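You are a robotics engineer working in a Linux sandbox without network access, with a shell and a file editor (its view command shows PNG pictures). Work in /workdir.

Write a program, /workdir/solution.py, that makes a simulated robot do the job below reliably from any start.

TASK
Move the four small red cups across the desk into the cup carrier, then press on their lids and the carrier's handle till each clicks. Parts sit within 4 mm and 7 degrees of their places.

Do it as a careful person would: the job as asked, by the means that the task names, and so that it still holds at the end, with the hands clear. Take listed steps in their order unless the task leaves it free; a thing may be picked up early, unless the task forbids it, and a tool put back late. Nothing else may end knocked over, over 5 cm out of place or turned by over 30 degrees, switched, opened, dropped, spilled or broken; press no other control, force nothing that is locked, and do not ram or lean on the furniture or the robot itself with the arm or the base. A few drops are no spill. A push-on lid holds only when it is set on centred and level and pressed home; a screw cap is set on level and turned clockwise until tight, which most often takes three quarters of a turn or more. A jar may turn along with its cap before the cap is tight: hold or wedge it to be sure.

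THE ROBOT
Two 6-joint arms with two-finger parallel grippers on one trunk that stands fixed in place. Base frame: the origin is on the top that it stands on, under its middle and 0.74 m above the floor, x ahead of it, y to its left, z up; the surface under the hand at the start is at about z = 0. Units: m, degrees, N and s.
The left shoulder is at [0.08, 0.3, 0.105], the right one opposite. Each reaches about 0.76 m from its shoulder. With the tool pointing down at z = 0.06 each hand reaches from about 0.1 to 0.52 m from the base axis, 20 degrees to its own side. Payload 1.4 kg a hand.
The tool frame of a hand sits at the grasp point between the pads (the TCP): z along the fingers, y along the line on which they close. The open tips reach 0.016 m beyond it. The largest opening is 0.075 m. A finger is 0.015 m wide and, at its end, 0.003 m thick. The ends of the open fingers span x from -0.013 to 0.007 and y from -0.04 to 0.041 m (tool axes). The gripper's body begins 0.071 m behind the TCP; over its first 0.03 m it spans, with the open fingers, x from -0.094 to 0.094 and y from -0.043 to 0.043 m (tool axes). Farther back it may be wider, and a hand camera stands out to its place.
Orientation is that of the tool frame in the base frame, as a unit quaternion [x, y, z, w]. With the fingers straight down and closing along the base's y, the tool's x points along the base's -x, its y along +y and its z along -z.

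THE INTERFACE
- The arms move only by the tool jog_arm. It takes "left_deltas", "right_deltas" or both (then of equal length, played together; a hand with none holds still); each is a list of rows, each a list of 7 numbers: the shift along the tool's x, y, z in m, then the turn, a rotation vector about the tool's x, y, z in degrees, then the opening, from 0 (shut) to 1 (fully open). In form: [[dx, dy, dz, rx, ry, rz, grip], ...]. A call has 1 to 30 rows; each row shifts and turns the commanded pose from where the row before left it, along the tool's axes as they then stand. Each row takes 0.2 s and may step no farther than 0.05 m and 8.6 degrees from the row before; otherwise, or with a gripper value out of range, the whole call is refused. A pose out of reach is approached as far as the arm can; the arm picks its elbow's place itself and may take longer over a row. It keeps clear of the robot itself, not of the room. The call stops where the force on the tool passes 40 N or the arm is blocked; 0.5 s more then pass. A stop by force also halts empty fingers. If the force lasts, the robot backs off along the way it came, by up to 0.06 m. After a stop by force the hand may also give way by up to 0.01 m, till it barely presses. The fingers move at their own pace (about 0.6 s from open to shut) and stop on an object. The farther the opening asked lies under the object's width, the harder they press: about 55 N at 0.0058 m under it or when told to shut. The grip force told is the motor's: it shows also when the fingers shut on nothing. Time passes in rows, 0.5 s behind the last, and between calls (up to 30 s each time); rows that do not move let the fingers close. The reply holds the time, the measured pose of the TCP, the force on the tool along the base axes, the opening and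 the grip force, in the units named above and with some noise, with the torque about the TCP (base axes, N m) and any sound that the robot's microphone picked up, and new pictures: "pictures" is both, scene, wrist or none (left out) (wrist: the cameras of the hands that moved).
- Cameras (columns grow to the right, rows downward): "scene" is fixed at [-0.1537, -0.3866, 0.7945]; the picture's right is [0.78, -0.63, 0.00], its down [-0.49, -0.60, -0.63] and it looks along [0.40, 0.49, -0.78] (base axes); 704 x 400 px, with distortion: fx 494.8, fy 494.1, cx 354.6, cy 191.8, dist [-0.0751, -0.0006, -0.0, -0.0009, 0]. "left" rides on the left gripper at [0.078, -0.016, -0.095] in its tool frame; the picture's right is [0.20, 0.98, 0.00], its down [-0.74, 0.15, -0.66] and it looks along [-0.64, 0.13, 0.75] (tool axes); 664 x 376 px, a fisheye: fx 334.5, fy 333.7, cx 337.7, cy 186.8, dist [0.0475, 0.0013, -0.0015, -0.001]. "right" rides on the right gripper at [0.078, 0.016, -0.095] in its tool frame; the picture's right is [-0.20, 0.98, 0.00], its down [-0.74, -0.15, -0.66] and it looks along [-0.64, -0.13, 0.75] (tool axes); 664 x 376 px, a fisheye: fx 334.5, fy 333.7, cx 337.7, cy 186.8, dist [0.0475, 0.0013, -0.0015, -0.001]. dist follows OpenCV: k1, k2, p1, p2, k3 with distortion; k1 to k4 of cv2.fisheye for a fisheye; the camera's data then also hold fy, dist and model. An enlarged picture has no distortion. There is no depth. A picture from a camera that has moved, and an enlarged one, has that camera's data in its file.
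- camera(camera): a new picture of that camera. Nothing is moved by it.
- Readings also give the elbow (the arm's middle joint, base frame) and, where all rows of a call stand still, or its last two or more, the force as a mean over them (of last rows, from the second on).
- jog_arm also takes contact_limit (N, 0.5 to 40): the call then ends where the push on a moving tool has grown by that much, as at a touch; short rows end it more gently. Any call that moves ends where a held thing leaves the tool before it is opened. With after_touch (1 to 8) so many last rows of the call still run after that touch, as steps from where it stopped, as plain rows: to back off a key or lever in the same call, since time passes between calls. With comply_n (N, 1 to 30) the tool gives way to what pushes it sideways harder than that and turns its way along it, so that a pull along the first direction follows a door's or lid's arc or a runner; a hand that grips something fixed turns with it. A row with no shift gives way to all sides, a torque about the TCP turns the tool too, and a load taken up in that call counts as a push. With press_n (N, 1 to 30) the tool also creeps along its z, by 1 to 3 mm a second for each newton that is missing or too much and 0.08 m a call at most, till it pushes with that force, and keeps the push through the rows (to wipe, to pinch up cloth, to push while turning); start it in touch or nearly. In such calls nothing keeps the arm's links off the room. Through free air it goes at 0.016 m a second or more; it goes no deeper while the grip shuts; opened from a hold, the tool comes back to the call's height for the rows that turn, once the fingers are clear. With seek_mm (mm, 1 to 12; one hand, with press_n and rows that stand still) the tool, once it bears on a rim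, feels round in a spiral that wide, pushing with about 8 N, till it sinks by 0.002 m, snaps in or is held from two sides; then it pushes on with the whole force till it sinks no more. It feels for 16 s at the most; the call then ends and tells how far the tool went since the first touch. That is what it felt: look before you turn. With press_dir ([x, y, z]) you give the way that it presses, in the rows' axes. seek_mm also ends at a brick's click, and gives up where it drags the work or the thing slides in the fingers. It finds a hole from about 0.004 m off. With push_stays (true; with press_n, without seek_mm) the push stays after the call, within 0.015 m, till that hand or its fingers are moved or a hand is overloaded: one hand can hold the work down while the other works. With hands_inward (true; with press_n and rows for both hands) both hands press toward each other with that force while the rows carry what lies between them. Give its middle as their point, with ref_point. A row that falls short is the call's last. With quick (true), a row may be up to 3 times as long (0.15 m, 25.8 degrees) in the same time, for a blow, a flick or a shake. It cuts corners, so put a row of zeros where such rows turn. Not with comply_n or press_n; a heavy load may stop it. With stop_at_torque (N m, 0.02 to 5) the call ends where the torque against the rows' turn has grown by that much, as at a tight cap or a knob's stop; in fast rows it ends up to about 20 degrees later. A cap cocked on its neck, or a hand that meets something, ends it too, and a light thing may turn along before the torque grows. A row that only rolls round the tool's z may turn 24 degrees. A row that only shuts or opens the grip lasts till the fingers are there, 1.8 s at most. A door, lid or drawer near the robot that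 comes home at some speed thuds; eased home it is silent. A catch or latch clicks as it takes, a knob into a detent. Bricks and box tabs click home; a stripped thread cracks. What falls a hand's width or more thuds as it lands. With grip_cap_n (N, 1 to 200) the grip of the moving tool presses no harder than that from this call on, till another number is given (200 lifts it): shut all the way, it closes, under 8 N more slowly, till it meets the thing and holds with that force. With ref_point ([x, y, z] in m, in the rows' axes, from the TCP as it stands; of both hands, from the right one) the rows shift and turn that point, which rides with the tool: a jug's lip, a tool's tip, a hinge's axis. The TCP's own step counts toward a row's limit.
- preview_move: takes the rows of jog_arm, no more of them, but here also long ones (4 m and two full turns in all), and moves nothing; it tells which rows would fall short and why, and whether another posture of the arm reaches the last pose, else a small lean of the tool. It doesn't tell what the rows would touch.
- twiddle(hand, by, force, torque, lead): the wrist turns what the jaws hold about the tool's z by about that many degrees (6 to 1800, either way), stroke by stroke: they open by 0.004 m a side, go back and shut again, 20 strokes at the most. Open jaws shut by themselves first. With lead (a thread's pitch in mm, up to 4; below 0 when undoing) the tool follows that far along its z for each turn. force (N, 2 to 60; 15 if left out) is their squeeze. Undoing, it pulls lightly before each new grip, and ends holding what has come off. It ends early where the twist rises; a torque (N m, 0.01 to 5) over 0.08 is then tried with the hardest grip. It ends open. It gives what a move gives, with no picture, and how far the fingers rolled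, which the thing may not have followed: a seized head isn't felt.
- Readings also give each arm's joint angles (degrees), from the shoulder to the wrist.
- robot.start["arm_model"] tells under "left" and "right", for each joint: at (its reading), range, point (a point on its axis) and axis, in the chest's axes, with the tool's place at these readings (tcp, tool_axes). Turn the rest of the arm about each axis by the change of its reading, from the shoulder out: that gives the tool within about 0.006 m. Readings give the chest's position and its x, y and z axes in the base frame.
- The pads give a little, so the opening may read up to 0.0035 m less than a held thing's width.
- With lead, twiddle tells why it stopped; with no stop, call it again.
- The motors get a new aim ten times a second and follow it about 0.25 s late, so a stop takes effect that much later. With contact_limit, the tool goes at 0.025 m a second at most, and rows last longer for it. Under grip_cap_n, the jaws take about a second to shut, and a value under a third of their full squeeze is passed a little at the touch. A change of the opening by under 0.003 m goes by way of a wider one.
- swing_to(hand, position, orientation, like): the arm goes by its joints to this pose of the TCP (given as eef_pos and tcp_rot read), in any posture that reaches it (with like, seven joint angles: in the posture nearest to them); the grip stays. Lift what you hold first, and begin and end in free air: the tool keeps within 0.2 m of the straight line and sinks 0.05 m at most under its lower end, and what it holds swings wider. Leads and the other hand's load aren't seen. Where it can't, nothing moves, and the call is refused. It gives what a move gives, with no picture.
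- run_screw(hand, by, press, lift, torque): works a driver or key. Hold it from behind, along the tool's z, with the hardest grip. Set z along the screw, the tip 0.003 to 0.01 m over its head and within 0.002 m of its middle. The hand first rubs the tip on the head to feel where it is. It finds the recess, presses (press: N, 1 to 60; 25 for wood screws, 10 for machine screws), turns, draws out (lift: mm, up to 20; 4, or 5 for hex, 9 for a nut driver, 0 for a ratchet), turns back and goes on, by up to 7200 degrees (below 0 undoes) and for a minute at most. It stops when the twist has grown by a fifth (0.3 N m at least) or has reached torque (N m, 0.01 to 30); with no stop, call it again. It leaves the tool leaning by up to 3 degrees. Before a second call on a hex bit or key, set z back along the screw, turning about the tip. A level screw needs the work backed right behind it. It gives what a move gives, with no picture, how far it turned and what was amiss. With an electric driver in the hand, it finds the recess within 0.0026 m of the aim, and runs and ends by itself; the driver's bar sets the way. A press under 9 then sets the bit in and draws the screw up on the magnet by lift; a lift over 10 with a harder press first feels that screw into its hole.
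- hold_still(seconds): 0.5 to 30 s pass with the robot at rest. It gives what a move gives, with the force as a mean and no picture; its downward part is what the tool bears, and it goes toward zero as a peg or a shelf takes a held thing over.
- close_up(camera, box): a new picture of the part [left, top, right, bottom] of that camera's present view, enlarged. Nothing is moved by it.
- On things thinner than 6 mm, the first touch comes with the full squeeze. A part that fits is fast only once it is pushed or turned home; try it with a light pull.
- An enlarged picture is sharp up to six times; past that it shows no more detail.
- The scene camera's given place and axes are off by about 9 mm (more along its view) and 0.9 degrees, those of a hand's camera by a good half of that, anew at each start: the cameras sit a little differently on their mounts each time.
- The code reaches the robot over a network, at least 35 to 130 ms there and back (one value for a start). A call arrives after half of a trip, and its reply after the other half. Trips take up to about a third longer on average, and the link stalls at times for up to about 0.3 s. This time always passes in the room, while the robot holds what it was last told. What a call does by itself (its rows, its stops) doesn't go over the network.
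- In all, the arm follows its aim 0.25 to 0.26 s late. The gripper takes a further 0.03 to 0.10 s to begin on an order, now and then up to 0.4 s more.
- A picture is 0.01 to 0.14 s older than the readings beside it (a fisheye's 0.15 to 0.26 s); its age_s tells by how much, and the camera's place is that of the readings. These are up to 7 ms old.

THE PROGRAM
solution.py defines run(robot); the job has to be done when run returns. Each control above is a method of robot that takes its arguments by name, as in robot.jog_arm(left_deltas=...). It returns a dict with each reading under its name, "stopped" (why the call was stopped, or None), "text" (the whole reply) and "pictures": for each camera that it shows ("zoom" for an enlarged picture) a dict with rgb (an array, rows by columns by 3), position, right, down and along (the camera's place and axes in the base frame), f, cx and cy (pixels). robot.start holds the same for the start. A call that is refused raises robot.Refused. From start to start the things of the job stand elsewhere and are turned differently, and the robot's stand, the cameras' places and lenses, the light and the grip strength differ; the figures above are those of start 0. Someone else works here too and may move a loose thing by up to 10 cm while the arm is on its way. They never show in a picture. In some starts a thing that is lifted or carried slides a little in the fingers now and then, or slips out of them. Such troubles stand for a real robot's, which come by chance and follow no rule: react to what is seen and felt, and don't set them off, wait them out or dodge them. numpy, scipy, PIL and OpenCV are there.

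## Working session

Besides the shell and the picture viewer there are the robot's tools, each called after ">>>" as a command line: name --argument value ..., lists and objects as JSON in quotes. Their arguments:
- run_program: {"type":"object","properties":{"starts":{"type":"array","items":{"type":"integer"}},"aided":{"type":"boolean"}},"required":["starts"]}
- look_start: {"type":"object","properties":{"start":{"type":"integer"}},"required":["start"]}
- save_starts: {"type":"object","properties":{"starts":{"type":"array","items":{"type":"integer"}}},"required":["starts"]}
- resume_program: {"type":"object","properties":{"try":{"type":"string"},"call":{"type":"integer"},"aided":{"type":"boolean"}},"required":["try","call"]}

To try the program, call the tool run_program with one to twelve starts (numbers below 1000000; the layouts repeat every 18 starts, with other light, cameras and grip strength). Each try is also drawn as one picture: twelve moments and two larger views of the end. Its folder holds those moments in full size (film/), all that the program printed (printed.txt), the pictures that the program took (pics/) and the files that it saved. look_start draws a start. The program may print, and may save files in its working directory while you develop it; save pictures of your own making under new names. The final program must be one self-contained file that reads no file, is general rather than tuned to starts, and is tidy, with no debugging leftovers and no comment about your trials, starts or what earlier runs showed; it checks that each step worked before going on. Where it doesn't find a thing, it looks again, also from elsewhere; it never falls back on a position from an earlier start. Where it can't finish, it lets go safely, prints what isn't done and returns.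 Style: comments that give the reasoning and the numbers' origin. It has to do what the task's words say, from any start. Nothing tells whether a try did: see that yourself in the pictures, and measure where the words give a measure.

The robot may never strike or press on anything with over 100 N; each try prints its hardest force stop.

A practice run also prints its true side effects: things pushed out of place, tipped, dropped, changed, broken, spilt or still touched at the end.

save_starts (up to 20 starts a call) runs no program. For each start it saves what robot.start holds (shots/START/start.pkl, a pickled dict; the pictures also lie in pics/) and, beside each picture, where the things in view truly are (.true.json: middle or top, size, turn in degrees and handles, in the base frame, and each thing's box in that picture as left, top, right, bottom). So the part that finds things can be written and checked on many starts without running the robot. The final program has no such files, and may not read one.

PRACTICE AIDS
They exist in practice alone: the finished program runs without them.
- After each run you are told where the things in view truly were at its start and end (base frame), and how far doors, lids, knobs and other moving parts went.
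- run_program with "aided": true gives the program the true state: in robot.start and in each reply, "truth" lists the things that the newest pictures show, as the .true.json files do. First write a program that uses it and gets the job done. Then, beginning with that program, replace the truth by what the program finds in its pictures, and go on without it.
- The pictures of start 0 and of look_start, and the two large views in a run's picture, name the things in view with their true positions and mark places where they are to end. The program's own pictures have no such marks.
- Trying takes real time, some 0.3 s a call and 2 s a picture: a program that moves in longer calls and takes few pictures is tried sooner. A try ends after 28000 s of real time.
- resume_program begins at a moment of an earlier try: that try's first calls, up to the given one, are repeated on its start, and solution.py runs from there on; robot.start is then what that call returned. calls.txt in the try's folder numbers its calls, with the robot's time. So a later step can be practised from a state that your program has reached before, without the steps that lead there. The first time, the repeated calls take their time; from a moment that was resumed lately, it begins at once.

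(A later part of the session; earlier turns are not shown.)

```bash
cd /workdir; sed -n 420,900p solution.py
```

```text
        offsets, step = offsets[2:-2], normals / scale[:, None]
        # Colours are read just beyond an edge's blur of under 2 pixels. Orange in the shade is faint, and is
        # washed out by its background for twice as far.
        reach = np.where(cues == ORANGE, 3.4, 1.8)[:, None]
        value, shown = self.contrast(points + offsets[:, None, None] * step, step, cues, reach)
        peaks = here * (here >= before) * (here > after) * (here > 2) * ((value > 0.12) & shown).T
        best = np.arange(len(at)), np.argmax(peaks * np.exp(-0.5 * (offsets / width) ** 2), 1)
        # A parabola through the three samples round the peak places the edge between pixels.
        fraction = 0.25 * (before - after)[best] / np.minimum((before - 2 * here + after)[best], -1e-9)
        found = peaks[best] > 0
        return np.where(found, offsets[best[1]] + fraction, 0), scale, found, shown[len(offsets) // 2]

    def fit(self, shape, guess, spread, search=0.0, axes=np.eye(3)):
        """The shape's pose near a guess whose error has the spreads (along the axes, and about them).

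        The result also tells the share of the visible outline that lies on edges (support), how closely
        it does (merit), the share of the outline that is visible (seen) and the spreads that are left.
        """
        spread, pose = np.asarray(spread, float), guess
        if search:
            sight = unit(guess.p + shape.height / 2 * Z - self.pose.p)
            side = unit(np.cross(sight, X + Y + Z))
            steps = np.linspace(-search, search, 19)
            shifts = grid(steps, steps, steps[1::4]) @ np.array([side, np.cross(sight, side), sight])
            score = self.match(shape, guess, shifts, max(search / 9, 0.001))
            pose = guess.moved(shifts[np.argmax(score - 0.01 * length(shifts @ axes / spread[:3]) ** 2)])
        # Edges are sought in an ever narrower band of pixels; those far from the rest lose their weight.
        for width in (7, 5, 3, 2, 2):
            points, normals, cues = self.outline(shape, pose)
            offset, scale, found, shown = self.edges(points, normals, cues, width)
            slopes = scale[:, None] * np.c_[normals @ axes, np.cross(points - pose.p, normals) @ axes] * spread
            drift = np.r_[(pose.p - guess.p) @ axes, turn_vector(pose.R @ guess.R.T) @ axes] / spread
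            change = np.zeros(6)
            for softness in (0.6, 0.4, 0.25, 0.25):
                weight = found / (1 + ((offset - slopes @ change) / (softness * width)) ** 2) ** 2
                normal = slopes.T @ (slopes * weight[:, None]) + np.eye(6)
                change = np.linalg.solve(normal, slopes.T @ (weight * offset) - drift)
            pose = pose.moved(*(change * spread).reshape(2, 3) @ axes.T)
        pose.support = (found & shown & (np.abs(offset - slopes @ change) < 1)).sum() / max(shown.sum(), 1)
        pose.merit = weight.sum() / max(shown.sum(), 1)
        pose.seen, pose.spread = shown.mean(), spread * np.sqrt(np.diag(np.linalg.inv(normal)))
        return pose

    def coloured(self, shape, pose):
        """Whether the shape's own colour lies just within its outline."""
        points, normals, cues = self.outline(shape, pose)
        inner = self.cues_at((points - 0.003 * normals)[cues == shape.cue])
        levels = inner[inner[:, HIDDEN] == 0, shape.cue]
        return len(levels) > 5 and np.percentile(levels, 75) > self.least[shape.cue]

    def find(self, shape, area, z, yaws=(0,), strict=1.0):
        """All things of this shape that stand in the area (x, x, y, y) at about height z, best first."""
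        # The outline changes little within a tile of 0.064 m, so one of them is slid over each tile.
        shifts = grid(*[np.arange(-0.03, 0.031, 0.004)] * 2, (0,))
        hits = []
        for tile in grid(*(np.arange(low + 0.03, high + 0.03, 0.064) for low, high in (area[:2], area[2:])), (z,)):
            cues = self.cues_at(tile + shifts + 0.6 * shape.height * Z)
            if not (cues[cues[:, HIDDEN] == 0, shape.cue] > self.least[shape.cue]).any():
                continue
            for yaw in yaws:
                pose = Pose(tile, turn(yaw * Z))
                score = self.match(shape, pose, shifts, 0.004)
                hits.append((score.max(), pose.moved(shifts[np.argmax(score)])))
        tried, things = [], []
        for score, pose in sorted(hits, key=lambda hit: -hit[0])[:24]:
            if score < 0.42 or any(length((pose.p - p)[:2]) < 0.02 for p in tried):
                continue
            tried.append(pose.p)
            pose = self.fit(shape, pose, (0.01, 0.01, 0.008, shape.lean, shape.lean, 0.1), 0.008)
            # What is so far off that it cannot be placed to 6 mm cannot be told from other things either.
            if (pose.support > strict * shape.support and pose.seen > 0.45 and pose.spread[:2].max() < 0.006
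                    and self.coloured(shape, pose)
                    and all(length((pose.p - other.p)[:2]) > 1.5 * shape.radius for other in things)):
                things.append(pose)
        return things


# ----------------------------------------------------------------------------------------- arm

class Arm:
    """One arm with its hand and camera. Its poses are the readings, corrected by what the camera saw."""
    joints = [0, 1, 3, 4, 5, 6]                # the third joint of the readings does not move
    opening, shut = 0.075, 0.002               # the widest gap, and one that no part leaves
    folded = 159 * DEG                         # the elbow's limit in a move; plans keep some degrees in hand
    reversal = np.array([0.5, 1.5, 1.0, 0.6, 0.4, 0.2])      # how much a joint's turning back is shunned
    # Half the gears' play, measured against the camera. Gravity takes it up in the joints that it loads.
    backlash = np.array([0.15, 0.03, 0.02, 0.03, 0.1, 0.06]) * DEG

    def __init__(self, robot, side):
        self.robot, self.side = robot, side
        model, chest = robot.start['arm_model'][side], np.array(robot.start['chest position'])
        self.zero, self.limits = (np.radians(np.array(model[key])[self.joints]) for key in ('at', 'range'))
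        self.pivots = np.array(model['point'])[self.joints] + chest
        self.axes = unit(np.array(model['axis'])[self.joints])
        self.tool = Pose(model['tcp'] + chest, Rotation.from_matrix(np.array(model['tool_axes']).T).as_matrix())
        self.base = self.pivots[0] * (1, 1, 0)
        self.lead = np.zeros(6)                # command less reading, for each joint
        self.friction = np.ones(6)             # as a multiple of the usual; learnt from the moves
        self.bend = np.zeros(6)                # truth less reading, for each joint
        self.offset = np.zeros(3)              # truth less reading, for the arm's foot
        self.play = np.zeros(6)                # link less motor, for each joint
        self.went = np.zeros(6)                # by how much each joint turned in the last call
        self.grip, self.load, self.held, self.clicks = 1.0, None, None, 0
        self.width = None                      # the gap at which the load was taken
        self.awake = False                     # whether it has looked round and is calibrated
        self.read(robot.start)
        self.mount = self.given_mount = self.reading.inverse() @ camera_pose(robot.start['pictures'][side])

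    # Kinematics.

    def chain(self, angles):
        """The tool's pose at these joint angles, and its Jacobian."""
        frame, axes, pivots = Pose(), [], []
        for axis, pivot, angle in zip(self.axes, self.pivots, angles - self.zero):
            axes.append(frame.R @ axis)
            pivots.append(frame(pivot))
            rotation = turn(axis * angle)
            frame = frame @ Pose(pivot - rotation @ pivot, rotation)
        tool = frame @ self.tool
        return tool, np.vstack([np.cross(axes, tool.p - pivots).T, np.transpose(axes)])

    def solve(self, pose, angles=None, margin=2.5 * DEG, fold=150 * DEG):
        """Joint angles that bring the tool to this pose with the elbow bent by fold at the most, or None."""
        angles = self.zero if angles is None else angles
        for _ in range(25):
            tool, jacobian = self.chain(angles)
            tool = self.corrected(tool, jacobian)
            error = pose.less(tool)
            if length(error) < 3e-5:
                within = (angles > self.limits[:, 0] + margin) & (angles < self.limits[:, 1] - margin)
                return angles if within.all() and 40 * DEG < angles[2] < fold else None
            step = np.linalg.solve(jacobian.T @ jacobian + 1e-5 * np.eye(6), jacobian.T @ error)
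            angles = angles + step / max(1, np.abs(step).max() / 0.4)
        return None

    def corrected(self, tool, jacobian, way=1):
        shift, rotation = (jacobian @ self.bend).reshape(2, 3)
        return tool.moved(way * (shift + self.offset), way * rotation)

    def bearing(self, point):
        return heading(point - self.base)

    def reachable(self, pose, angles=None, **limits):
        """The pose, leaning outward (about the load's foot) as far as the wrist's limit asks, and its angles."""
        axis, pivot = turn(self.bearing(pose.p) * Z) @ -Y, pose(self.held.p) if self.load else pose.p
        for lean in np.arange(0, 45, 1.5) * DEG:
            leaning = Pose(pivot, turn(lean * axis)) @ pose.moved(-pivot)
            solution = self.solve(leaning, angles, **limits)
            if solution is not None:
                return leaning, solution
        raise Setback(f'the {self.side} hand cannot reach {pose.p.round(3)}')

    def between(self, a, b, share):
        """A pose on the straight line; the hand turns with the arm, so that the wrist stays in range."""
        p = a.p + share * (b.p - a.p)
        first, last = (turn(-self.bearing(end.p) * Z) @ end.R for end in (a, b))
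        return Pose(p, turn(self.bearing(p) * Z) @ turn(share * turn_vector(last @ first.T)) @ first)

    # Readings and pictures.

    def read(self, reply):
        def value(name):
            return np.array(reply[f'{self.side}_{name}'], float)
        self.reading = Pose(value('eef_pos'), Rotation.from_quat(value('tcp_rot')).as_matrix())
        self.angles = np.radians(value('joint angles')[self.joints])
        self.gap, self.force = float(value('finger_gap')), value('contact_force')
        self.jacobian = self.chain(self.angles)[1]
        self.clicks += any(sound in str(reply.get('heard')) for sound in ('click', 'snap'))
        return reply

    @property
    def pose(self):
        return self.corrected(self.reading.moved(*(self.jacobian @ self.play).reshape(2, 3)), self.jacobian)

    @property
    def touching(self):
        """Whether the hand bears on something below it; in free air the friction reads as 6 N at the most."""
        return self.force[2] > 8

    def snapshot(self):
        picture = self.robot.camera(camera=self.side)['pictures'][self.side]
        self.reading = camera_pose(picture) @ self.given_mount.inverse()
        return picture, self.reading.moved(*(self.jacobian @ self.play).reshape(2, 3)), self.jacobian, self.gap

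    def view(self, snapshot=None, loaded=True):
        """What the hand's camera sees, with the hand itself and its load masked."""
        picture, reading, jacobian, gap = snapshot or self.snapshot()
        tool = self.corrected(reading, jacobian)
        view = View(picture, tool @ self.mount)
        for side in (-1, 1):
            corners = np.array(Fingers(gap).corners(side))
            for section in range(corners.shape[1] - 1):
                view.hide(tool(corners[:, section:section + 2].reshape(-1, 3)))
        view.hide(tool(grid((-0.094, -0.04, 0.007), np.linspace(-0.07, 0.07, 5), (-0.08, -0.069))))
        if self.load and loaded:
            view.hide(view.outline(Squeezed(self.load, self.width), tool @ self.held)[0])
        elif self.load is HANDLE:
            # Its loop stands out in front of the fingers, and tells best how far it has slid.
            view.hide(tool(grid((0.012, 0.04), (0, 0.0035), (-0.05, -0.01))), 12, hidden=0)
        return view

    def calibrate(self, snapshots):
        """Finds how the camera really sits, from the open fingers in pictures with different backgrounds."""
        picture = dict(snapshots[0][0], rgb=np.max([snapshot[0]['rgb'] for snapshot in snapshots], 0))
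        fingers = View(picture, self.mount).fit(Fingers(snapshots[0][3]), Pose(), [0.005] * 3 + [0.006] * 3, 0.013)
        if fingers.support < 0.6:
            raise Setback(f'the {self.side} camera does not show its fingers')
        self.mount = fingers.inverse() @ self.mount

    def anchor(self, sightings, guess, known):
        """Finds the joints' errors from sightings of one thing that lies level on the mat; returns its pose.

        A sighting is a snapshot and the thing's pose in the camera's frame. The guess may be known to be right.
        """
        def level(x):
            return Pose((*(guess.p[:2] + x[9:11]), MAT), turn((heading(guess.R[:, 0]) + x[11]) * Z))

        def misfit(x):
            self.bend, self.offset = x[:6], x[6:9]
            misses = [(self.corrected(*snapshot[1:3]) @ self.mount @ pose).less(level(x))
                      for snapshot, pose in sightings]
            # Each term is divided by its likely error: a sighting is good to 2 mm and half a degree, and of
            # the hand's 2 to 6 degrees most are the wrist's. In the first pose the fingertips are off the least.
            tips = self.corrected(*self.chain(self.zero)).p - self.tool.p
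            return np.r_[np.ravel(misses / np.repeat((0.002, 0.5 * DEG), 3)), tips / 0.005,
                         self.bend / np.repeat((0.7 * DEG, 2.5 * DEG), 3),
                         known * x[9:] / (0.002, 0.002, 0.5 * DEG)]

        best = least_squares(misfit, np.zeros(12), x_scale=0.01, loss='soft_l1', f_scale=2).x
        self.bend, self.offset = best[:6], best[6:9]
        return level(best)

    # Moves.

    def slack(self, point):
        """How far friction lets each joint's reading trail its command; the shoulder's grows with the reach."""
        shoulder = max(2.5 * length((point - self.base)[:2]), 0.35)
        return np.array([0.25, shoulder, 0.75, 0.55, 0.45, 0.5]) * DEG * self.friction

    def jog(self, rows, **options):
        """Plays rows of shift and turn, which nothing should stop, and checks that the load is still there."""
        before, rows = self.reading, [[*map(float, row), self.grip] for row in rows]
        for first in range(0, len(rows), 30):
            reply = self.read(self.robot.jog_arm(**{f'{self.side}_deltas': rows[first:first + 30]}, **options))
            if self.load and self.gap < self.shut:
                name, self.load, self.lead = self.load.name, None, np.zeros(6)
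                raise Setback(f'the {name} slipped out of the fingers')
            if reply['stopped'] or 'out of reach' in reply['text']:
                self.lead = np.zeros(6)
                raise Setback(f'the {self.side} hand did not get where it was sent')
        self.went = np.linalg.solve(self.jacobian, self.reading.less(before))
        self.lead = self.lead - self.went
        self.play = np.clip(self.play - self.went, -self.backlash, self.backlash)

    def can_follow(self, poses):
        """Asks the robot whether it would go through these poses; it keeps well clear of its own body."""
        aims = [self.reading] + [self.corrected(pose, self.jacobian, -1) for pose in poses]
        steps = [a.inverse() @ b for a, b in zip(aims, aims[1:])]
        rows = [[*map(float, np.r_[step.p, turn_vector(step.R) / DEG]), self.grip] for step in steps]
        return 'fall short' not in self.robot.preview_move(**{f'{self.side}_deltas': rows})['text']

    def wait(self, rows, **options):
        self.jog([np.zeros(6)] * rows, **options)

    def move(self, *corners, step=0.03, touch=False):
        """Goes through these poses in straight lines, slowing at each.

        With touch the last pose may lie beyond a stop: the soft joints turn the rest of the way into
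        a push of about 0.7 N a millimetre, which lasts till the next move.
        """
        start, play, rows = self.pose, self.play, []
        command = self.reading.moved(*(self.jacobian @ self.lead).reshape(2, 3))
        lead = np.clip(self.lead, -self.slack(start.p), self.slack(start.p))
        # The model's angles differ a little from the read ones, so the path is taken from the model alone.
        solution = self.solve(start, self.angles, -5 * DEG, np.pi)
        angles = moved_to = self.angles if solution is None else solution
        for corner in corners:
            corner = self.reachable(corner, angles, fold=self.folded)[0]
            size = max(length(corner.p - start.p) / step, length(corner.less(start)[3:]) / (5 * DEG))
            count = int(np.ceil(1.3 * size + 0.5 * (size > 0.3) + 1e-6))
            for share in np.arange(1, count + 1) / count:
                share -= 0.5 * np.sin(2 * np.pi * share) / (2 * np.pi)
                pose, angles = self.reachable(self.between(start, corner, share), angles, fold=self.folded)
                # Each joint's command runs ahead by its slack, in the direction in which it goes.
                moving, way = np.abs(angles - moved_to) > 0.1 * DEG, np.sign(angles - moved_to)
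                lead = np.where(moving, way * self.slack(pose.p), lead)
                play = np.where(moving, -way * self.backlash, play)
                moved_to = np.where(moving, angles, moved_to)
                jacobian = self.chain(angles)[1]
                aim = self.corrected(pose, jacobian, -1).moved(*(jacobian @ (lead - play)).reshape(2, 3))
                # A row may step 0.05 m and 8.6 degrees at the most.
                parts = int(max(length(aim.p - command.p) / 0.048, length(aim.less(command)[3:]) / (8.3 * DEG))) + 1
                for left in range(parts, 0, -1):
                    change = command.inverse() @ aim
                    shift, rotation = change.p / left, turn_vector(change.R) / left
                    rows.append(np.r_[shift, rotation / DEG])
                    command = command @ Pose(shift, turn(rotation))
            start = corner
        self.jog(rows + [np.zeros(6)])
        self.play = play if len(corners) > 1 else self.play
        self.lead = lead + (touch or self.touching) * np.linalg.solve(self.jacobian, start.less(self.pose))

    def nudge(self, error, jacobian):
        """One small step against an error that is scaled, like the Jacobian, by what is tolerated.

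        A joint that turns back must first cross its dead band, which is known only roughly. So the step
        uses as few joints as will do, prefers those that go on as they went, and falls a little short.
        """
        options = []
        for used in grid(*[(False, True)] * 6)[1:]:
            part, step = jacobian[:, used] * DEG, np.zeros(6)
            step[used] = np.linalg.solve(part.T @ part + 0.3 * np.eye(used.sum()), part.T @ error) * DEG
            cost = length(error - jacobian @ step) ** 2 + 0.15 * used.sum() + self.reversal @ (step * self.lead < 0)
            options.append((cost, step))
        step = min(options, key=lambda option: option[0])[1]
        way, slack, was = np.sign(step), self.slack(self.reading.p), self.lead
        back = way * was < 0
        ahead = np.where(back, slack - 0.12 * DEG, np.maximum(slack, way * was + 0.06 * DEG * (way * was > slack)))
        self.lead = np.where(way != 0, step + self.play + way * (ahead + self.backlash), was)
        row = (self.jacobian @ (self.lead - was)).reshape(2, 3) @ self.reading.R / 2
        self.jog([np.r_[row[0], row[1] / DEG]] * 2 + [np.zeros(6)] * 2)
        # A joint that has moved stands at the edge of its band, which tells how wide that is.
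        went = way * self.went > 0.07 * DEG
        self.friction *= np.where(went, np.clip(way * self.lead / slack, 0.5, 1.8) ** 0.2, 1)
        self.friction = np.clip(self.friction, 0.4, 1.5)
        self.lead = np.where(went, way * self.slack(self.reading.p), self.lead)

    def settle(self, pose, within, point=np.zeros(3)):
        """Goes to a pose nearby and makes up for what friction leaves at a point of the tool frame."""
        pose = self.reachable(pose, self.angles, fold=self.folded)[0]
        if length(pose(point) - self.pose(point)) > 0.006 or length(pose.less(self.pose)[3:]) > 2.5 * DEG:
            self.move(pose, step=0.01)
        # Height and turns matter less than the place over the desk.
        tolerance = np.array([within, within, 0.003, 1.4 * DEG, 1.4 * DEG, 2 * DEG])
        for _ in range(4):
            now, jacobian = self.pose, self.jacobian.copy()
            error = np.r_[pose(point) - now(point), pose.less(now)[3:]] / tolerance
            if length(error) < 1.4 or self.touching:
                break
            jacobian[:3] += np.cross(jacobian[3:].T, now.R @ point).T
            self.nudge(error, jacobian / tolerance[:, None])

    def fingers(self, gap, **options):
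        self.grip = float(np.clip(gap / self.opening, 0, 1))
        self.wait(3, **options)

    def cloud(self, gap, loaded=True):
        """Points on the hand, its camera and its load, in the tool frame, for keeping clear of things."""
        # The points on the fingers' faces lie under 0.015 m apart, or the thin handle would fit between them.
        fingers = [(x, side * (gap / 2 + y), z) for z, back, thick in Fingers.bulk
                   for x in np.linspace(back, Fingers.front, 8) for y in (0, thick) for side in (-1, 1)]
        # Then come the gripper's body, the camera and the bar that carries it.
        points = [fingers, grid(np.linspace(-0.094, 0.006, 8), np.linspace(-0.043, 0.043, 7), (-0.068,)),
                  self.mount.p + grid((-0.04, -0.01, 0.018), (-0.012, 0.012), (-0.005, 0.011)),
                  np.linspace((0, 0, -0.115), self.mount.p - 0.02 * Z, 7)]
        # The wrist is a round body whose axis runs 0.044 m behind the fingers.
        points.append(hoops((0.035, -0.08), (0.035, -0.13), (0.035, -0.18)) - 0.044 * X)
        return np.vstack(points + [self.held(self.load.hull)] if self.load and loaded else points)


# ---------------------------------------------------------------------------------------- desk

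class Desk:
    """What is known of the things on the desk, and the ways and grasps that keep clear of them."""
    area = (-0.02, 0.62, -0.30, 0.58)          # what the arms can reach of it: x, x, y, y
    robot = [(0, 0, 0.055, 1.0), (0.06, 0.3, 0.05, 0.2), (0.06, -0.3, 0.05, 0.2)]    # mast and arms' feet

    def __init__(self):
        self.carrier, self.at, self.home = Carrier(), None, None
        self.loose = {CUP: [], LID: [], HANDLE: []}
        self.tried = []                        # tool poses of the grasps so far; one that failed is shunned
        self.vacant = []                       # places where a close look did not show the expected thing
        self.slot_votes = 0.0                  # their sum over all pictures; below 0, the slot lies crosswise

    def fixtures(self, points):
        """Distance to the leaflet and to the next kit, which stand fixed about the carrier's first place.

        The leaflet is a sloping board 0.42 m wide whose foot is 0.21 m behind the carrier; the next
        kit's parts, up to 0.055 m high, begin 0.31 m to its right.
        """
        x, y, z = np.moveaxis(points - self.home * (1, 1, 0), -1, 0)
        leaflet = np.maximum((0.21 + 0.5 * z - x) * 0.89, np.abs(y - 0.015) - 0.22)
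        return np.minimum(leaflet, np.max([y + 0.31, -0.06 - x, z - 0.055], 0))

    def slot_vote(self, view, at):
        """How much darker the plate's middle is along x than along y: only the slot tells them apart."""
        cues = view.cues_at(at(0.0055 * np.array([X, -X, Y, -Y]) + self.carrier.height * Z))
        return 0.0 if cues[:, HIDDEN].any() else cues[:, DARK] @ (1, 1, -1, -1)

    def may_hold(self, shape, point, eye):
        """Whether a loose thing can stand there in sight: not in the carrier, the robot or the leaflet."""
        # A seated part looks much like a loose one that lies farther off behind it.
        middle = point + shape.height / 2 * Z
        sight = middle + np.arange(0, 0.3, 0.004)[:, None] * unit(eye - middle)
        if self.carrier.solid(self.at.inverse()(sight)).any():
            return False
        within = self.at.inverse()(point)
        if np.abs(within[:2]).max() < self.carrier.radius + 0.012:
            return within[2] > 0.008
        return (all(length(point[:2] - post[:2]) > post[2] + 0.015 for post in self.robot)
                and self.fixtures(point * (1, 1, 0)) > 0)

    def note(self, view, shape, area=None, z=MAT, trusted=True):
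        """Enters the things of this shape that the view shows at about that height, and returns them."""
        yaws = np.arange(0, 180, 20) * DEG if shape is HANDLE else (0,)
        # In a small area that is searched from close by, a poorer match is no chance match.
        found = view.find(shape, area or self.area, z, yaws, 0.8 if area else 1)
        found = [pose for pose in found if self.may_hold(shape, pose.p, view.pose.p)]
        for pose in found:
            same = [old for old in self.loose[shape] if length((old.p - pose.p)[:2]) < 0.045]
            if trusted or not same:
                self.loose[shape] = [old for old in self.loose[shape] if old not in same] + [pose]
        return found

    def note_all(self, view, trusted=True):
        for shape in self.loose:
            if self.carrier.empty(shape):
                self.note(view, shape, trusted=trusted)

    def lacks(self, shape):
        """Whether fewer loose things are known than are needed; one at a place found vacant does not count."""
        known = sum(all(length((pose.p - place)[:2]) > 0.02 for place in self.vacant) for pose in self.loose[shape])
        return known < len(self.carrier.empty(shape))

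    def forget(self, shape, point):
        self.loose[shape] = [old for old in self.loose[shape] if length((old.p - point)[:2]) > 0.045]

    def posts(self, without=None):
        """Everything in the way as upright cylinders (x, y, radius, top), but for what stands at a point."""
        things = [(shape, pose) for shape, poses in self.loose.items() for pose in poses]
        posts = list(self.robot)
        if self.at:
            things += [(shape, self.at @ Pose(place)) for shape, place in self.carrier.parts]
            plate = self.at(grid(*[(-0.047, 0, 0.047)] * 2, (0,)))
            posts += [(*p[:2], 0.04, MAT + self.carrier.height) for p in plate]
        for shape, pose in things:
            if without is not None and length((pose.p - without)[:2]) < 0.03:
                continue
            if shape is HANDLE:
                row = pose(grid(np.linspace(-0.03, 0.03, 7), (0,), (0,)))
                posts += [(*p[:2], 0.008, pose.p[2] + shape.height) for p in row]
            else:
                posts.append((*pose.p[:2], shape.radius, pose.p[2] + shape.height))
        return np.array(posts)

    def clearance(self, points, without=None):
        posts = self.posts(without)
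        beside = length(points[:, None, :2] - posts[:, :2]) - posts[:, 2]
        above = points[:, 2:] - posts[:, 3]
        gaps = np.where((beside > 0) & (above > 0), np.hypot(beside, above), np.maximum(beside, above))
        return min(gaps.min(), self.fixtures(points).min()) if self.at else gaps.min()

    def route(self, arm, goal):
        """Corners of a way up, across and down to the goal: the shortest that clears everything by 0.02 m."""
        start, cloud, options = arm.pose, arm.cloud(arm.gap), []
        middle = arm.between(start, goal, 0.5)
        outward = turn(arm.bearing(middle.p) * Z) @ X
        lowest = max(start.p[2], goal.p[2])
        for top in np.arange(lowest, max(lowest, 0.23) + 0.005, 0.02):
            for bow in (0, -0.05, -0.1, 0.05, 0.1):
                corners = [start, middle.moved(bow * outward), goal] if bow else [start, goal]
                try:
                    corners = [arm.reachable(pose.moved((top - pose.p[2]) * Z), arm.angles)[0] for pose in corners]
                    legs = list(zip(corners, corners[1:]))
                    poses = [arm.reachable(arm.between(a, b, share), arm.angles)[0]
                             for a, b in legs for share in np.linspace(0, 1, 13)]
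                except Setback:
                    continue
                clear = min(self.clearance(pose(cloud)) for pose in poses)
                cost = sum(length(b.p - a.p) for a, b in legs) + 2 * top + 30 * max(0.02 - clear, 0)
                options.append((cost, corners))
                if clear >= 0.02:
                    break
            if options and clear >= 0.02:
                break
        if not options:
            raise Setback(f'the {arm.side} hand has no way to {goal.p.round(3)}')
        corners = min(options, key=lambda option: option[0])[1]
        # A rise or a descent of a few millimetres is made on the way across.
        return corners[int(corners[0].p[2] - start.p[2] < 0.004):-1] + [corners[-1]] * int(
            corners[-1].p[2] - goal.p[2] > 0.004) + [goal]
```

```bash
cd /workdir; sed -n 900,1200p solution.py
```

```text
            corners[-1].p[2] - goal.p[2] > 0.004) + [goal]

    def grasps(self, arm, thing, seat):
        """The ways in which this arm can hold the thing and bring it to its seat, best first.

        Each is a cost, about 1 for each millimetre of room that is lacking, and the tool's pose in the
        thing's frame.
        """
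        shape, bearing = seat.shape, arm.bearing(thing.p)
        cloud, options, frame = arm.cloud(arm.opening, loaded=False), [], gripping_frame(shape, thing)
        yaws = (0, np.pi) if shape is HANDLE else bearing + np.arange(-90, 91, 15) * DEG
        # Leaning adds reach; low over the desk, more than 30 degrees would bring the camera down on things.
        for pitch, yaw in grid(range(0, 41 if shape is HANDLE else 31, 5), yaws):
            hold = pinch(shape, yaw, pitch * DEG)
            tool = frame @ hold
            clear = min(self.clearance(tool(cloud) + rise * Z, thing.p) for rise in (0, 0.03))
            aside = np.arccos(np.cos(heading(-tool.R[:, 0]) - bearing)) / DEG
            # On a lid that lies aslant the closing line should be level, or a finger lands on the mat.
            slant = abs(tool.R[2, 1]) / DEG
            cost = abs(pitch - 14) / 5 + aside / 30 + slant / 2 + 1000 * max(0.015 - clear, 0)
            # A grasp within 0.02 m and 12 degrees of one that was tried is much the same one.
            cost += 3 * sum(length(tool.less(old) / np.repeat((0.02, 12 * DEG), 3)) < 1 for old in self.tried)
            options.append((cost, hold, pitch * DEG))
        # The robot stops an arm that passes within 0.11 m of the mast, or reaches that near the other's foot.
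        room = min(length(np.linspace(arm.base, thing.p, 20)[:, :2]).min() - 0.115,
                   length((thing.p - arm.base * (1, -1, 1))[:2]) - 0.18)
        for cost, hold, pitch in sorted(options, key=lambda option: option[0]):
            poses = leeway(frame @ hold)
            if shape is not HANDLE:
                place = self.at(seat.place) + (shape.entry + 0.015) * Z
                poses.append(Pose(place) @ pinch(shape, arm.bearing(place), pitch - 2 * DEG))
            if all(arm.solve(pose, fold=arm.folded - 4 * DEG) is not None for pose in poses):
                yield cost + 300 * max(-room, 0), hold


def around(point, reach):
    return point[0] - reach, point[0] + reach, point[1] - reach, point[1] + reach


def leeway(tool):
    """The poses that a grasp may take: it begins higher up, its aim sinks, and closer looks shift it."""
    return [tool.moved(shift) for shift in (0.03 * Z, *grid((-0.004, 0.004), (-0.004, 0.004), (-0.009,)))]


def gripping_frame(shape, thing):
    """A thing's pose; for a round one without its spin, which the camera cannot see."""
    return thing if shape is HANDLE else Pose(thing.p, turn(swing(Z, thing.R[:, 2])))


def pinch(shape, yaw, pitch):
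    """The tool's pose in the frame of a thing that it holds."""
    if shape is CUP:
        # The rim is the widest part; it lies 23 mm above the fingertips, which leaves it room to slide.
        point, height = np.array([-0.006, 0, -0.007]), CUP.height
    elif shape is LID:
        # The skirt is only 6 mm high, so the tips go down to the desk; they touch 3 mm before they seem to.
        point, height = np.array([0, 0, 0.013]), 0.003 + 0.003 * np.cos(pitch) + 0.0055 * np.sin(pitch)
    else:
        # The pads lie across both bars of the loop, so that it cannot swing.
        point, height = np.array([-0.004, 0, 0]), 0.083
    axes = pointing(yaw, pitch)
    return Pose(height * Z - axes @ point, axes)


# ----------------------------------------------------------------------------------------- job

class Job:
    high = 0.18                                # the fingertips pass over the handle, the tallest thing
    patience = 20                              # setbacks before the job is given up
    tries = 4                                  # misses at a seat before the part is grasped anew

    def __init__(self, robot):
        self.robot, self.desk = robot, Desk()
        self.left, self.right = Arm(robot, 'left'), Arm(robot, 'right')
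        self.arm = self.left                   # the arm at work; the other one waits at its side
        self.origin, self.seat = None, None    # where its load comes from, and where it is to go
        self.misses = 0                        # how often that load has not gone in
        self.visits = []                       # which arm went for a thing, and where

    # Looking about.

    def lookout(self, bearing, aside=0, radius=0.18):
        """A high pose from where the camera sees outward; the bearing counts toward the other arm."""
        way = -DEG if self.arm is self.left else DEG
        p = self.arm.base + radius * turn(bearing * way * Z) @ X + self.high * Z
        return Pose(p, pointing((bearing + aside) * way, 10 * DEG))

    def go(self, goal):
        self.arm.move(*self.desk.route(self.arm, goal))

    def park(self):
        self.go(self.lookout(-25, radius=0.22))

    def use(self, arm):
        """Makes this the arm at work."""
        if arm is not self.arm:
            self.park()
            self.arm = arm
        if not arm.awake:
            self.wake()

    def wake(self):
        """Looks round, and calibrates the camera by its fingers and the joints by the carrier."""
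        arm, desk, snapshots, sightings = self.arm, self.desk, [], []
        for bearing in (-20, 10, 40) if arm is self.left else (-10, 20, 50):
            self.go(self.lookout(bearing))
            arm.wait(1)
            snapshots.append(arm.snapshot())
        arm.calibrate(snapshots)
        seen = place = self.find_carrier()
        # Sightings from far and near, and with the hand turned, tell the joints' errors apart.
        snapshots.insert(0, arm.snapshot())
        for aside in (-35, 35):
            self.go(self.vantage(seen(desk.carrier.height * Z), self.high, aside))
            snapshots.append(arm.snapshot())
        # The arms' readings differ by a centimetre or two; much more means that the carrier was moved.
        known = desk.at is not None and length((seen.p - desk.at.p)[:2]) < 0.04
        for snapshot in snapshots[:1] + snapshots[:0:-1]:
            view = arm.view(snapshot)
            found = view.fit(desk.carrier, place, (0.01, 0.01, 0.01, 0.03, 0.03, 0.04), 0.022)
            if found.support > desk.carrier.support and found.seen > 0.3:
                sightings.append((snapshot, view.pose.inverse() @ found))
                place = arm.anchor(sightings, desk.at if known else seen, known)
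        if not sightings:
            raise Setback('the carrier is not where it was')
        desk.at = place
        desk.home = desk.at.p if desk.home is None else desk.home
        for snapshot in snapshots[1:]:
            desk.note_all(arm.view(snapshot))
        arm.awake = True

    def find_carrier(self):
        """The carrier's pose as seen from here, or else from one lookout after another."""
        desk = self.desk
        yaws = np.arange(-45, 45, 6) * DEG + (heading(desk.at.R[:, 0]) if desk.at else 0)
        for place in (None, (20,), (45,), (65,), (40, 0, 0.26), (10, 0, 0.26)):
            if place:
                self.go(self.lookout(*place))
            view = self.arm.view()
            # A wrist that is off by 4 degrees makes it seem 0.018 m higher or lower.
            for rise in (0, -0.018, 0.018):
                for pose in view.find(desk.carrier, (0.1, 0.52, -0.2, 0.42), MAT + rise, yaws):
                    return pose if desk.at or desk.slot_vote(view, pose) > 0 else pose @ QUARTER
        raise Failed('the carrier was not found')

    def track(self, view, search):
        """Measures the carrier anew; tells whether it was about where it had been."""
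        desk = self.desk
        seen = view.fit(desk.carrier, desk.at, (0.006, 0.006, 0.005, 0.012, 0.012, 0.025), search)
        if seen.support > 0.45:
            desk.at = seen
            desk.slot_votes += desk.slot_vote(view, seen)
        return seen.support > 0.45

    def survey(self):
        """Lifts both hands over everything, parks the right one, and finds the things of the job."""
        for arm in (self.left, self.right):
            arm.move(arm.pose.moved((self.high - arm.pose.p[2]) * Z - 0.02 * X))
        self.arm = self.right
        self.use(self.left)
        self.glance()
        # The tall things must be known before a hand goes low.
        self.look_for(CUP)
        self.look_for(HANDLE)

    def glance(self):
        """Adds what the fixed camera shows; the carrier in its picture tells how far off it sits."""
        desk, picture = self.desk, self.robot.start['pictures']['scene']
        corners = View(picture, camera_pose(picture)).pixels(grid(desk.area[:2], desk.area[2:], (0, 0.1)))
        size = picture['rgb'].shape[1::-1]
        box = np.r_[np.clip(corners.min(0), 0, size), np.clip(corners.max(0), 0, size)]
        picture = self.robot.close_up(camera='scene', box=[int(side) for side in box])['pictures']['zoom']
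        view = View(picture, camera_pose(picture))
        seen = view.fit(desk.carrier, desk.at, (0.02, 0.02, 0.015, 0.012, 0.012, 0.02), 0.045)
        if seen.support > 0.55:
            view.pose = desk.at @ seen.inverse() @ view.pose
            desk.note_all(view, trusted=False)

    def look_for(self, shape):
        """Looks from one place after another, until a loose thing is known for each of the shape's seats."""
        left, right, desk = self.left, self.right, self.desk
        # The last ones look across, at what stands close to the arm's foot or in the hand's shadow.
        places = [(left, 40), (left, 0), (left, 70), (left, -35), (right, 50), (right, 15), (right, 80),
                  (left, -30, 80, 0.25), (left, 30, -80, 0.25), (left, 35, 70, 0.3)]
        for arm, *place in places:
            if not desk.lacks(shape):
                return
            self.use(arm)
            self.go(self.lookout(*place))
            desk.note_all(arm.view())
            if desk.lacks(shape):
                self.glance()
        if not desk.loose[shape]:
            raise Failed(f'no loose {shape.name} was found')

    def vantage(self, point, height, aside=0):
        """A pose at this height from where the point shows in the free part of the picture."""
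        arm, poses = self.arm, []
        yaw = arm.bearing(point) + aside * DEG
        # The hand backs off from the point, but the arm folds no closer than 0.17 m; there it leans less instead.
        places = point * (1, 1, 0) + height * Z - np.outer(np.arange(0, 0.2, 0.008), turn(yaw * Z) @ X)
        places = [place for place in places if length((place - arm.base)[:2]) > 0.17] or places[:1]
        for place, pitch in [(place, 10) for place in places] + [(places[-1], 5), (places[-1], 0)]:
            with suppress(Setback):
                poses.append(arm.reachable(Pose(place, pointing(yaw, pitch * DEG)))[0])
                # The picture begins 9 degrees off the tool's z axis, and the fingers begin at 35.
                if swing(Z, unit((poses[-1].inverse()(point) - arm.mount.p) * (1, 0, 1)))[1] < -24 * DEG:
                    break
        if not poses:
            raise Setback(f'the {arm.side} hand cannot look at {point.round(3)}')
        return poses[-1]

    def look_at(self, point, height, aside=0):
        """The view of a point from this height, or from as much higher as keeps the hand 0.015 m clear."""
        for level in np.arange(height, max(height, self.high) + 0.01, 0.015):
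            pose = self.vantage(point, level, aside)
            if self.desk.clearance(pose(self.arm.cloud(self.arm.gap))) > 0.015:
                break
        self.go(pose)
        return self.arm.view()

    def sits(self, view, seat):
        """Whether the view shows the seat's part at its place, to within the task's 4 mm and 7 degrees."""
        place = self.desk.at @ Pose(seat.place)
        seen = view.fit(seat.shape, place, [0.003] * 3 + [0.06] * 3, 0.004)
        # A bare rim has nearly a lid's outline, but not its colour.
        return (seen.support > 0.45 and length(seen.p - place.p) < 0.004 and length(seen.less(place)[3:]) < 7 * DEG
                and (seat.shape is not LID or view.coloured(LID, seen)))

    def review(self):
        """Looks down on the carrier, and corrects the list of what sits in it or has fallen on it."""
        desk, seats = self.desk, self.desk.carrier.seats
        height = self.high + 0.03 + 0.02 * (self.arm.load is HANDLE)
        view = self.look_at(desk.at(0.065 * Z), height)
        if not self.track(view, 0.014):
            desk.at = self.find_carrier()
            view = self.look_at(desk.at(0.065 * Z), height)
            self.track(view, 0.014)
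        if self.arm.load:
            return
        # A part that had been seated counts as gone only if it fails to show from other sides too.
        shown = {seat for seat in seats if self.sits(view, seat)}
        for aside in (-35, 35):
            # Under a lid a cup hardly shows.
            shown |= {cup for cup, lid in zip(seats[:4], seats[4:]) if lid in shown}
            if doubtful := [seat for seat in seats if seat.filled and seat not in shown]:
                view = self.look_at(desk.at(0.065 * Z), height, aside)
                self.track(view, 0.014)
                shown |= {seat for seat in doubtful if self.sits(view, seat)}
        # Only a click fills a seat for a lid or the handle.
        for seat in seats[4:]:
            seat.filled &= seat in shown
        plate, fallen = around(desk.at.p, desk.carrier.radius), []
        if desk.carrier.empty(LID) and not desk.carrier.empty(CUP):
            fallen = desk.note(view, LID, plate, desk.at.p[2] + CUP.height)
        # A cup needs no click, and may be hidden by a lid that has fallen on it.
        for seat in seats[:4]:
            seat.filled = seat in shown or bool(fallen)
        desk.note_all(view)
        if desk.lacks(CUP):
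            desk.note(view, CUP, plate, desk.at.p[2] + desk.carrier.height)

    # Taking.

    def choose(self, shape):
        """Which arm takes which loose thing to which seat."""
        desk, seats, options = self.desk, self.desk.carrier.empty(shape), []
        # The left arm reaches every seat. It fills the far holes first, so that it never reaches over a cup,
        # and leaves the lids near the right arm for last.
        away = self.left.base if shape is CUP else self.right.base
        far = max(seats, key=lambda seat: length(desk.at(seat.place) - away))
        near = min(seats, key=lambda seat: length(desk.at(seat.place) - self.right.base))
        for thing in desk.loose[shape]:
            # Each visit in vain makes another thing or the other arm likelier; changing arms costs about as much.
            left, right = (next(desk.grasps(arm, thing, seat), [np.inf])[0] + 2 * (arm is self.right)
                           + 2 * sum(other is arm and length(place - thing.p) < 0.03 for other, place in self.visits)
                           for arm, seat in ((self.left, far), (self.right, near)))
            # What has fallen on the carrier goes first; then the right arm, which reaches only the near seats.
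            haste = 50 * (thing.p[2] > desk.carrier.height)
            if right < left:
                options.append((right - haste - 10 - 10 * (left == np.inf), self.right, thing, near))
            elif left < np.inf:
                options.append((left - haste + 10 * length(thing.p - self.left.base), self.left, thing, far))
        if not options:
            desk.loose[shape] = []
            raise Setback(f'no {shape.name} is within reach')
        _, arm, thing, seat = min(options, key=lambda option: option[0])
        self.visits.append((arm, thing.p))
        return arm, thing, seat

    def fetch(self, shape):
        """Chooses a loose thing, looks at it from close by, and picks it up."""
        desk = self.desk
        if not desk.loose[shape]:
            self.look_for(shape)
        # A finger may have hidden the slot at first. With all other seats filled, turning the frame mixes up none.
        if shape is HANDLE and desk.slot_votes < 0:
            desk.at, desk.slot_votes = desk.at @ QUARTER, -desk.slot_votes
        arm, thing, self.seat = self.choose(shape)
        self.use(arm)
        view = self.look_at(thing(shape.height / 2 * Z), max(thing.p[2], MAT) + shape.height + 0.06)
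```

```bash
cd /workdir; sed -n 1200,1480p solution.py
```

```text
        view = self.look_at(thing(shape.height / 2 * Z), max(thing.p[2], MAT) + shape.height + 0.06)
        desk.forget(shape, thing.p)
        found = desk.note(view, shape, around(thing.p, 0.03), thing.p[2])
        desk.note_all(view)
        if not found:
            desk.vacant.append(thing.p)
            raise Setback(f'a {shape.name} is not where it was')
        # From above, a lid that lies aslant looks much like a level one, so the fit begins from slants too.
        slants = LID.lean * np.array([0 * X, X, -X, Y, -Y]) if shape is LID else ()
        fits = [view.fit(LID, found[0].moved(0, slant), [0.005] * 3 + [0.1] * 3, 0.004) for slant in slants]
        thing = max(fits, key=lambda fit: fit.merit + 0.02 * (fit is fits[0]), default=found[0])
        for _, hold in desk.grasps(arm, thing, self.seat):
            if arm.can_follow(leeway(gripping_frame(shape, thing) @ hold)):
                return self.take(shape, thing, hold)
        raise Setback(f"a {shape.name} is out of the {arm.side} hand's reach")

    def follow(self, shape, thing, search):
        """The thing's pose in a new picture, after a step down toward it that nothing should have hindered."""
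        if self.arm.touching:
            raise Setback(f'the hand met something on its way down to a {shape.name}')
        now = self.arm.view().fit(shape, thing, (0.006, 0.006, 0.004, 0.04, 0.04, 0.04), search)
        if now.support < 0.55 * shape.support:
            self.desk.forget(shape, thing.p)
            raise Setback(f'a {shape.name} is not where it was')
        return now

    def take(self, shape, thing, hold):
        """Brings the open fingers down round the thing in steps, looking before each, and lifts it."""
        arm = self.arm
        over = shape.height + 0.019 - hold.p[2]                    # the rise that puts the tips at its top
        self.desk.tried.append(gripping_frame(shape, thing) @ hold)
        self.go((gripping_frame(shape, thing) @ hold).moved((over + 0.025) * Z))
        thing = self.follow(shape, thing, 0.014)
        arm.settle((gripping_frame(shape, thing) @ hold).moved((over + 0.005) * Z), 0.002)
        thing = self.follow(shape, thing, 0.008)
        # The open fingers leave a lid or a rim 6 mm on either side; the hand is centred to under half of that.
        # The tips stay off the desk while the hand is centred: there they would stick.
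        lift = 0.006 * Z * (shape is LID)
        for _ in range(2):
            arm.settle((gripping_frame(shape, thing) @ hold).moved(lift), 0.0014)
            thing = self.follow(shape, thing, 0.005)
            grasp = gripping_frame(shape, thing) @ hold
            if length((grasp.p + lift - arm.pose.p) * (1, 1, 0.5)) < 0.0026:
                break
        if shape is LID:
            arm.move(grasp.moved(-0.0045 * Z), step=0.006, touch=True)
        arm.held = arm.pose.inverse() @ gripping_frame(shape, thing)
        if shape is not HANDLE:                # a round thing's y axis is taken along the closing line
            arm.held.R = arm.held.R @ turn((heading(arm.held.R[1]) - np.pi / 2) * Z)
        self.origin = arm.pose @ arm.held
        # Under 8 N the fingers close slowly, and do not flick what the first of them meets.
        arm.fingers(0, grip_cap_n=CUP.squeeze)
        arm.fingers(0, grip_cap_n=shape.squeeze)
        self.desk.forget(shape, thing.p)
        if not shape.gaps[0] < arm.gap < shape.gaps[1]:
            raise Setback(f'the fingers did not close on the {shape.name}')
        arm.load, arm.width = shape, arm.gap
        arm.move(arm.pose.moved(0.028 * Z), step=0.012)
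        # If it does not sit as it was meant to, it is set down again at once.
        meant, self.misses = arm.held, self.tries
        self.inspect()
        if shape is not HANDLE and length(arm.held.less(meant)[:5] / (0.008, 0.008, 0.008, 0.2, 0.2)) > 1:
            raise Setback(f'the {shape.name} slid in the fingers')
        self.misses = 0

    def inspect(self, sunk=0.0):
        """Measures how the load sits in the fingers; returns the view, with the load masked."""
        arm, shape = self.arm, self.arm.load
        snapshot = arm.snapshot()
        view, tool = arm.view(snapshot, loaded=False), arm.pose
        # Between flat pads it stays centred; it can slide along them and swing about the closing line.
        # A lid can also ride up one of them.
        spread = (0.003, 0.002, 0.003, 0.06 if shape is LID else 0.02, 0.06, 0.02)
        model = Squeezed(shape, arm.width, sunk)
        seen = view.fit(model, tool @ arm.held, spread, 0.005, tool.R)
        if seen.support < 0.65:
            guesses = [(tool @ Pose(R=turn(angle * DEG * Y)) @ arm.held).moved(slide * Z)
                       for angle, slide in grid(range(-30, 31, 6), (-0.016, 0, 0.016))]
            fits = [view.fit(model, guess, spread, 0.012, tool.R) for guess in (seen, *guesses)]
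            # The fingers hide half of it; a guess that hides much more than that fits too easily.
            seen = view.fit(model, max(fits, key=lambda fit: fit.merit * min(fit.seen, 0.4)), spread, 0, tool.R)
        askew = shape is LID and abs(seen.R[:, 2] @ tool.R[:, 1]) > np.sin(8 * DEG)
        if seen.support < 0.45 or seen.seen < 0.25 or askew:
            self.misses += 2
            raise Setback(f'the {shape.name} does not sit in the fingers as it should')
        arm.held = tool.inverse() @ seen
        return arm.view(snapshot)

    # Placing.

    def carry(self, rise):
        """The tool pose at which the load stands square over its seat, turned no more than needed."""
        arm = self.arm
        # Should the pictures mislead, later tries feel round the seat by about the width of its chamfer.
        aside = 0.0018 * turn(self.misses * np.pi / 2 * Z) @ X * (self.misses > 1)
        place, load = self.desk.at @ Pose(self.seat.place + aside + rise * Z), arm.pose @ arm.held
        if arm.load is HANDLE:
            axes = place.R @ turn(np.pi * Z * (place.R[:, 0] @ load.R[:, 0] < 0))
        else:
            axes = turn(swing(load.R[:, 2], place.R[:, 2])) @ load.R
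        return Pose(place.p, axes) @ arm.held.inverse()

    def offset(self):
        """Where the load's foot is, from its seat."""
        return self.desk.at.inverse()(self.arm.pose(self.arm.held.p)) - self.seat.place

    def approach(self):
        """Like carry at the seat, with the hand turned about a round load to where it has most room."""
        arm, place, level = self.arm, self.desk.at(self.seat.place), self.carry(0)
        options, cloud = [], arm.cloud(arm.gap + 0.012, loaded=False)
        for aside in () if arm.load is HANDLE else np.arange(-45, 46, 15):
            spin = turn((arm.bearing(place) + aside * DEG - heading(-level.R[:, 0])) * Z)
            tool = Pose(place + spin @ (level.p - place), spin @ level.R)
            if arm.solve(tool.moved((arm.load.entry + 0.008) * Z)) is not None:
                options.append((abs(aside) / 30 - 1000 * min(self.desk.clearance(tool(cloud), place), 0.012), tool))
        return min(options, key=lambda option: option[0])[1] if options else level

    def align(self):
        """Brings the load's foot down over its seat in stages, looking before each."""
        arm, entry, stages = self.arm, self.arm.load.entry, self.arm.load.stages
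        self.go(self.approach().moved((entry + stages[0]) * Z))
        for count in range(1, len(stages) + 4):
            # Lower down, the shadows in the cup would be taken for a lid's own edges.
            view = self.inspect() if arm.load is not LID or count == 1 else arm.view()
            if not self.track(view, 0.014 if count == 1 else 0.005):
                raise Setback('the carrier is not where it was')
            last = count >= len(stages) - 1
            aim = self.carry(entry + stages[min(count, len(stages) - 1)])
            miss = aim(arm.held.p) - arm.pose(arm.held.p)
            # The joints stick and slip by 0.3 degrees, or 1.3 mm: less than that cannot be made up for.
            if last and length(miss[:2]) < 0.0013 and abs(miss[2]) < 0.008:
                break
            arm.settle(aim, 0.0008 if last else 0.0014, arm.held.p)
            if arm.touching:
                self.misses += 1
                raise Setback(f'the {arm.load.name} or the hand met something over the seat')

    def astray(self):
        """Whether the load has been driven aside, as it is where it rides on the edge of its seat."""
        return length(self.offset()[:2]) > 0.005

    def enter(self):
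        """Lowers the handle's tab into its slot, pushing with 10 N at the most; tells whether it went in."""
        for depth in (0.006, 0.009, 0.012, 0.016, 0.017):
            self.arm.move(self.carry(HANDLE.entry - depth), step=0.005, touch=True)
            if self.astray() or self.offset()[2] < HANDLE.entry - 0.005:
                return not self.astray()
        return False

    def sink(self, rise, step):
        """Lowers a cup to this height over its seat; returns how deep its foot is seen to be in the hole."""
        aim = self.carry(rise)
        # If it has ridden up in the fingers, their tips must stop short of the plate.
        short = max(self.desk.at(self.desk.carrier.height * Z)[2] + 0.006 - aim(0.016 * Z)[2], 0)
        self.arm.move(aim.moved(short * Z), step=step)
        # A cup that is caught slides in the fingers at 3 N, which is lost in the friction: only the camera tells.
        self.track(self.inspect(sunk=CUP.entry - rise - short), 0.004)
        return CUP.entry - self.offset()[2]

    def lower(self):
        """Lowers a cup into its hole, and on to just over the floor; tells whether the hole has it."""
        # Deep in the hole it may bind and lean a little, but from there it settles when it is let go.
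        return self.sink(CUP.entry - 0.009, 0.005) > 0.002 and not self.astray() and self.sink(0.003, 0.008) > 0.012

    def press(self):
        """Presses the load home, harder each time up to about 20 N; tells whether it clicked."""
        arm, clicks = self.arm, self.arm.clicks
        try:
            for depth in (0, 0.008, 0.016, 0.026):
                if arm.clicks == clicks and arm.force[2] < 25 and not self.astray():
                    arm.move(self.carry(-depth), step=0.012 if depth else 0.005, touch=True)
            arm.move(arm.pose)                 # takes the push off, or the hand would lunge when it lets go
        except Setback:
            if arm.clicks == clicks:
                raise
        return arm.clicks > clicks

    def let_go(self, height):
        """Opens the fingers a little, rises to this height, and only there opens them wide."""
        arm = self.arm
        gap, arm.load = max(arm.gap, arm.width if arm.load else 0), None
        if arm.grip < 1:
            # A last step of only a few millimetres would not be made, so it is made at once.
            arm.fingers(gap + 0.013 if gap < 0.057 else arm.opening)
        if arm.pose.p[2] < height - 0.01:
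            arm.move(arm.pose.moved((height - arm.pose.p[2]) * Z), step=0.015)
        if arm.grip < 1:
            arm.fingers(arm.opening)

    def put(self):
        """Brings the load home, lets go of it, and checks that it stays."""
        shape, seat = self.arm.load, self.seat
        self.align()
        if not (self.lower() if shape is CUP else (shape is LID or self.enter()) and self.press()):
            self.misses += 1
            raise Setback(f'the {shape.name} did not go home')
        seat.filled = True
        self.let_go(self.desk.at(seat.place)[2] + shape.height + 0.04)
        view = self.arm.view()
        if not (self.track(view, 0.006) and self.sits(view, seat)):
            raise Setback(f'the {shape.name} is not seen in its seat')

    def put_back(self):
        """Sets the load down where it was taken from."""
        arm, shape = self.arm, self.arm.load
        self.go((self.origin @ arm.held.inverse()).moved(0.035 * Z))
        with suppress(Setback):
            self.inspect()
        tool = self.origin @ arm.held.inverse()
        arm.settle(tool.moved(0.022 * Z), 0.001, arm.held.p)
        arm.move(tool.moved(-0.003 * Z), step=0.008, touch=True)
        arm.move(arm.pose)
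        self.desk.loose[shape].append(self.origin)
        self.let_go(self.high)

    # The whole job.

    def recover(self):
        """Gets the hand clear after a setback, and finds out how things stand."""
        arm, desk = self.arm, self.desk
        arm.wait(4)                            # fingers that have lost their load shut meanwhile
        if arm.load:
            arm.move(arm.pose.moved(max(arm.load.entry + 0.03 - self.offset()[2], 0.02) * Z), step=0.012)
            # A new grasp may do better; the handle has only the one, and stands badly by itself.
            if self.misses < self.tries or arm.load is HANDLE:
                return self.track(arm.view(), 0.014) or self.review()
            self.put_back()
        self.let_go(self.high)
        if arm.awake:
            desk.note_all(arm.view())
            self.review()
        for seat in desk.carrier.empty()[:1]:
            self.look_for(seat.shape)

    def work(self):
        """Fills the seats in the task's order, and looks them all over at the end."""
        carrier = self.desk.carrier
        while carrier.empty():
            if not self.arm.load:
                self.fetch(carrier.empty()[0].shape)
            self.put()
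            if not carrier.empty():
                self.review()

    def persist(self):
        """Works on through setbacks; returns why it gave up, or None."""
        for setbacks in range(self.patience):
            try:
                if not self.left.awake:
                    self.survey()
                elif setbacks:
                    self.recover()
                return self.work()
            except Failed as failure:
                return failure
            except Exception as setback:       # a refused call or a fit that breaks down is a setback too
                reason = setback
                print(f'Trying again: {setback}.')
        return reason

    def withdraw(self):
        """Leaves the hand empty and clear of the work."""
        for _ in range(3):
            try:
                if self.arm.load:
                    self.put_back()
                self.let_go(self.high)
                return self.park()
            except Exception as setback:
                print(f'While withdrawing: {setback}.')


def run(robot):
    job = Job(robot)
    reason = job.persist()
    job.withdraw()
    names = [seat.shape.name for seat in job.desk.carrier.empty()]
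    if reason:
        print(f'Not done, since {reason}. Not in place: {", ".join(names) or "none known"}.')
    else:
        print('Done: the four cups are in the carrier, and their lids and the handle have clicked home.')
```

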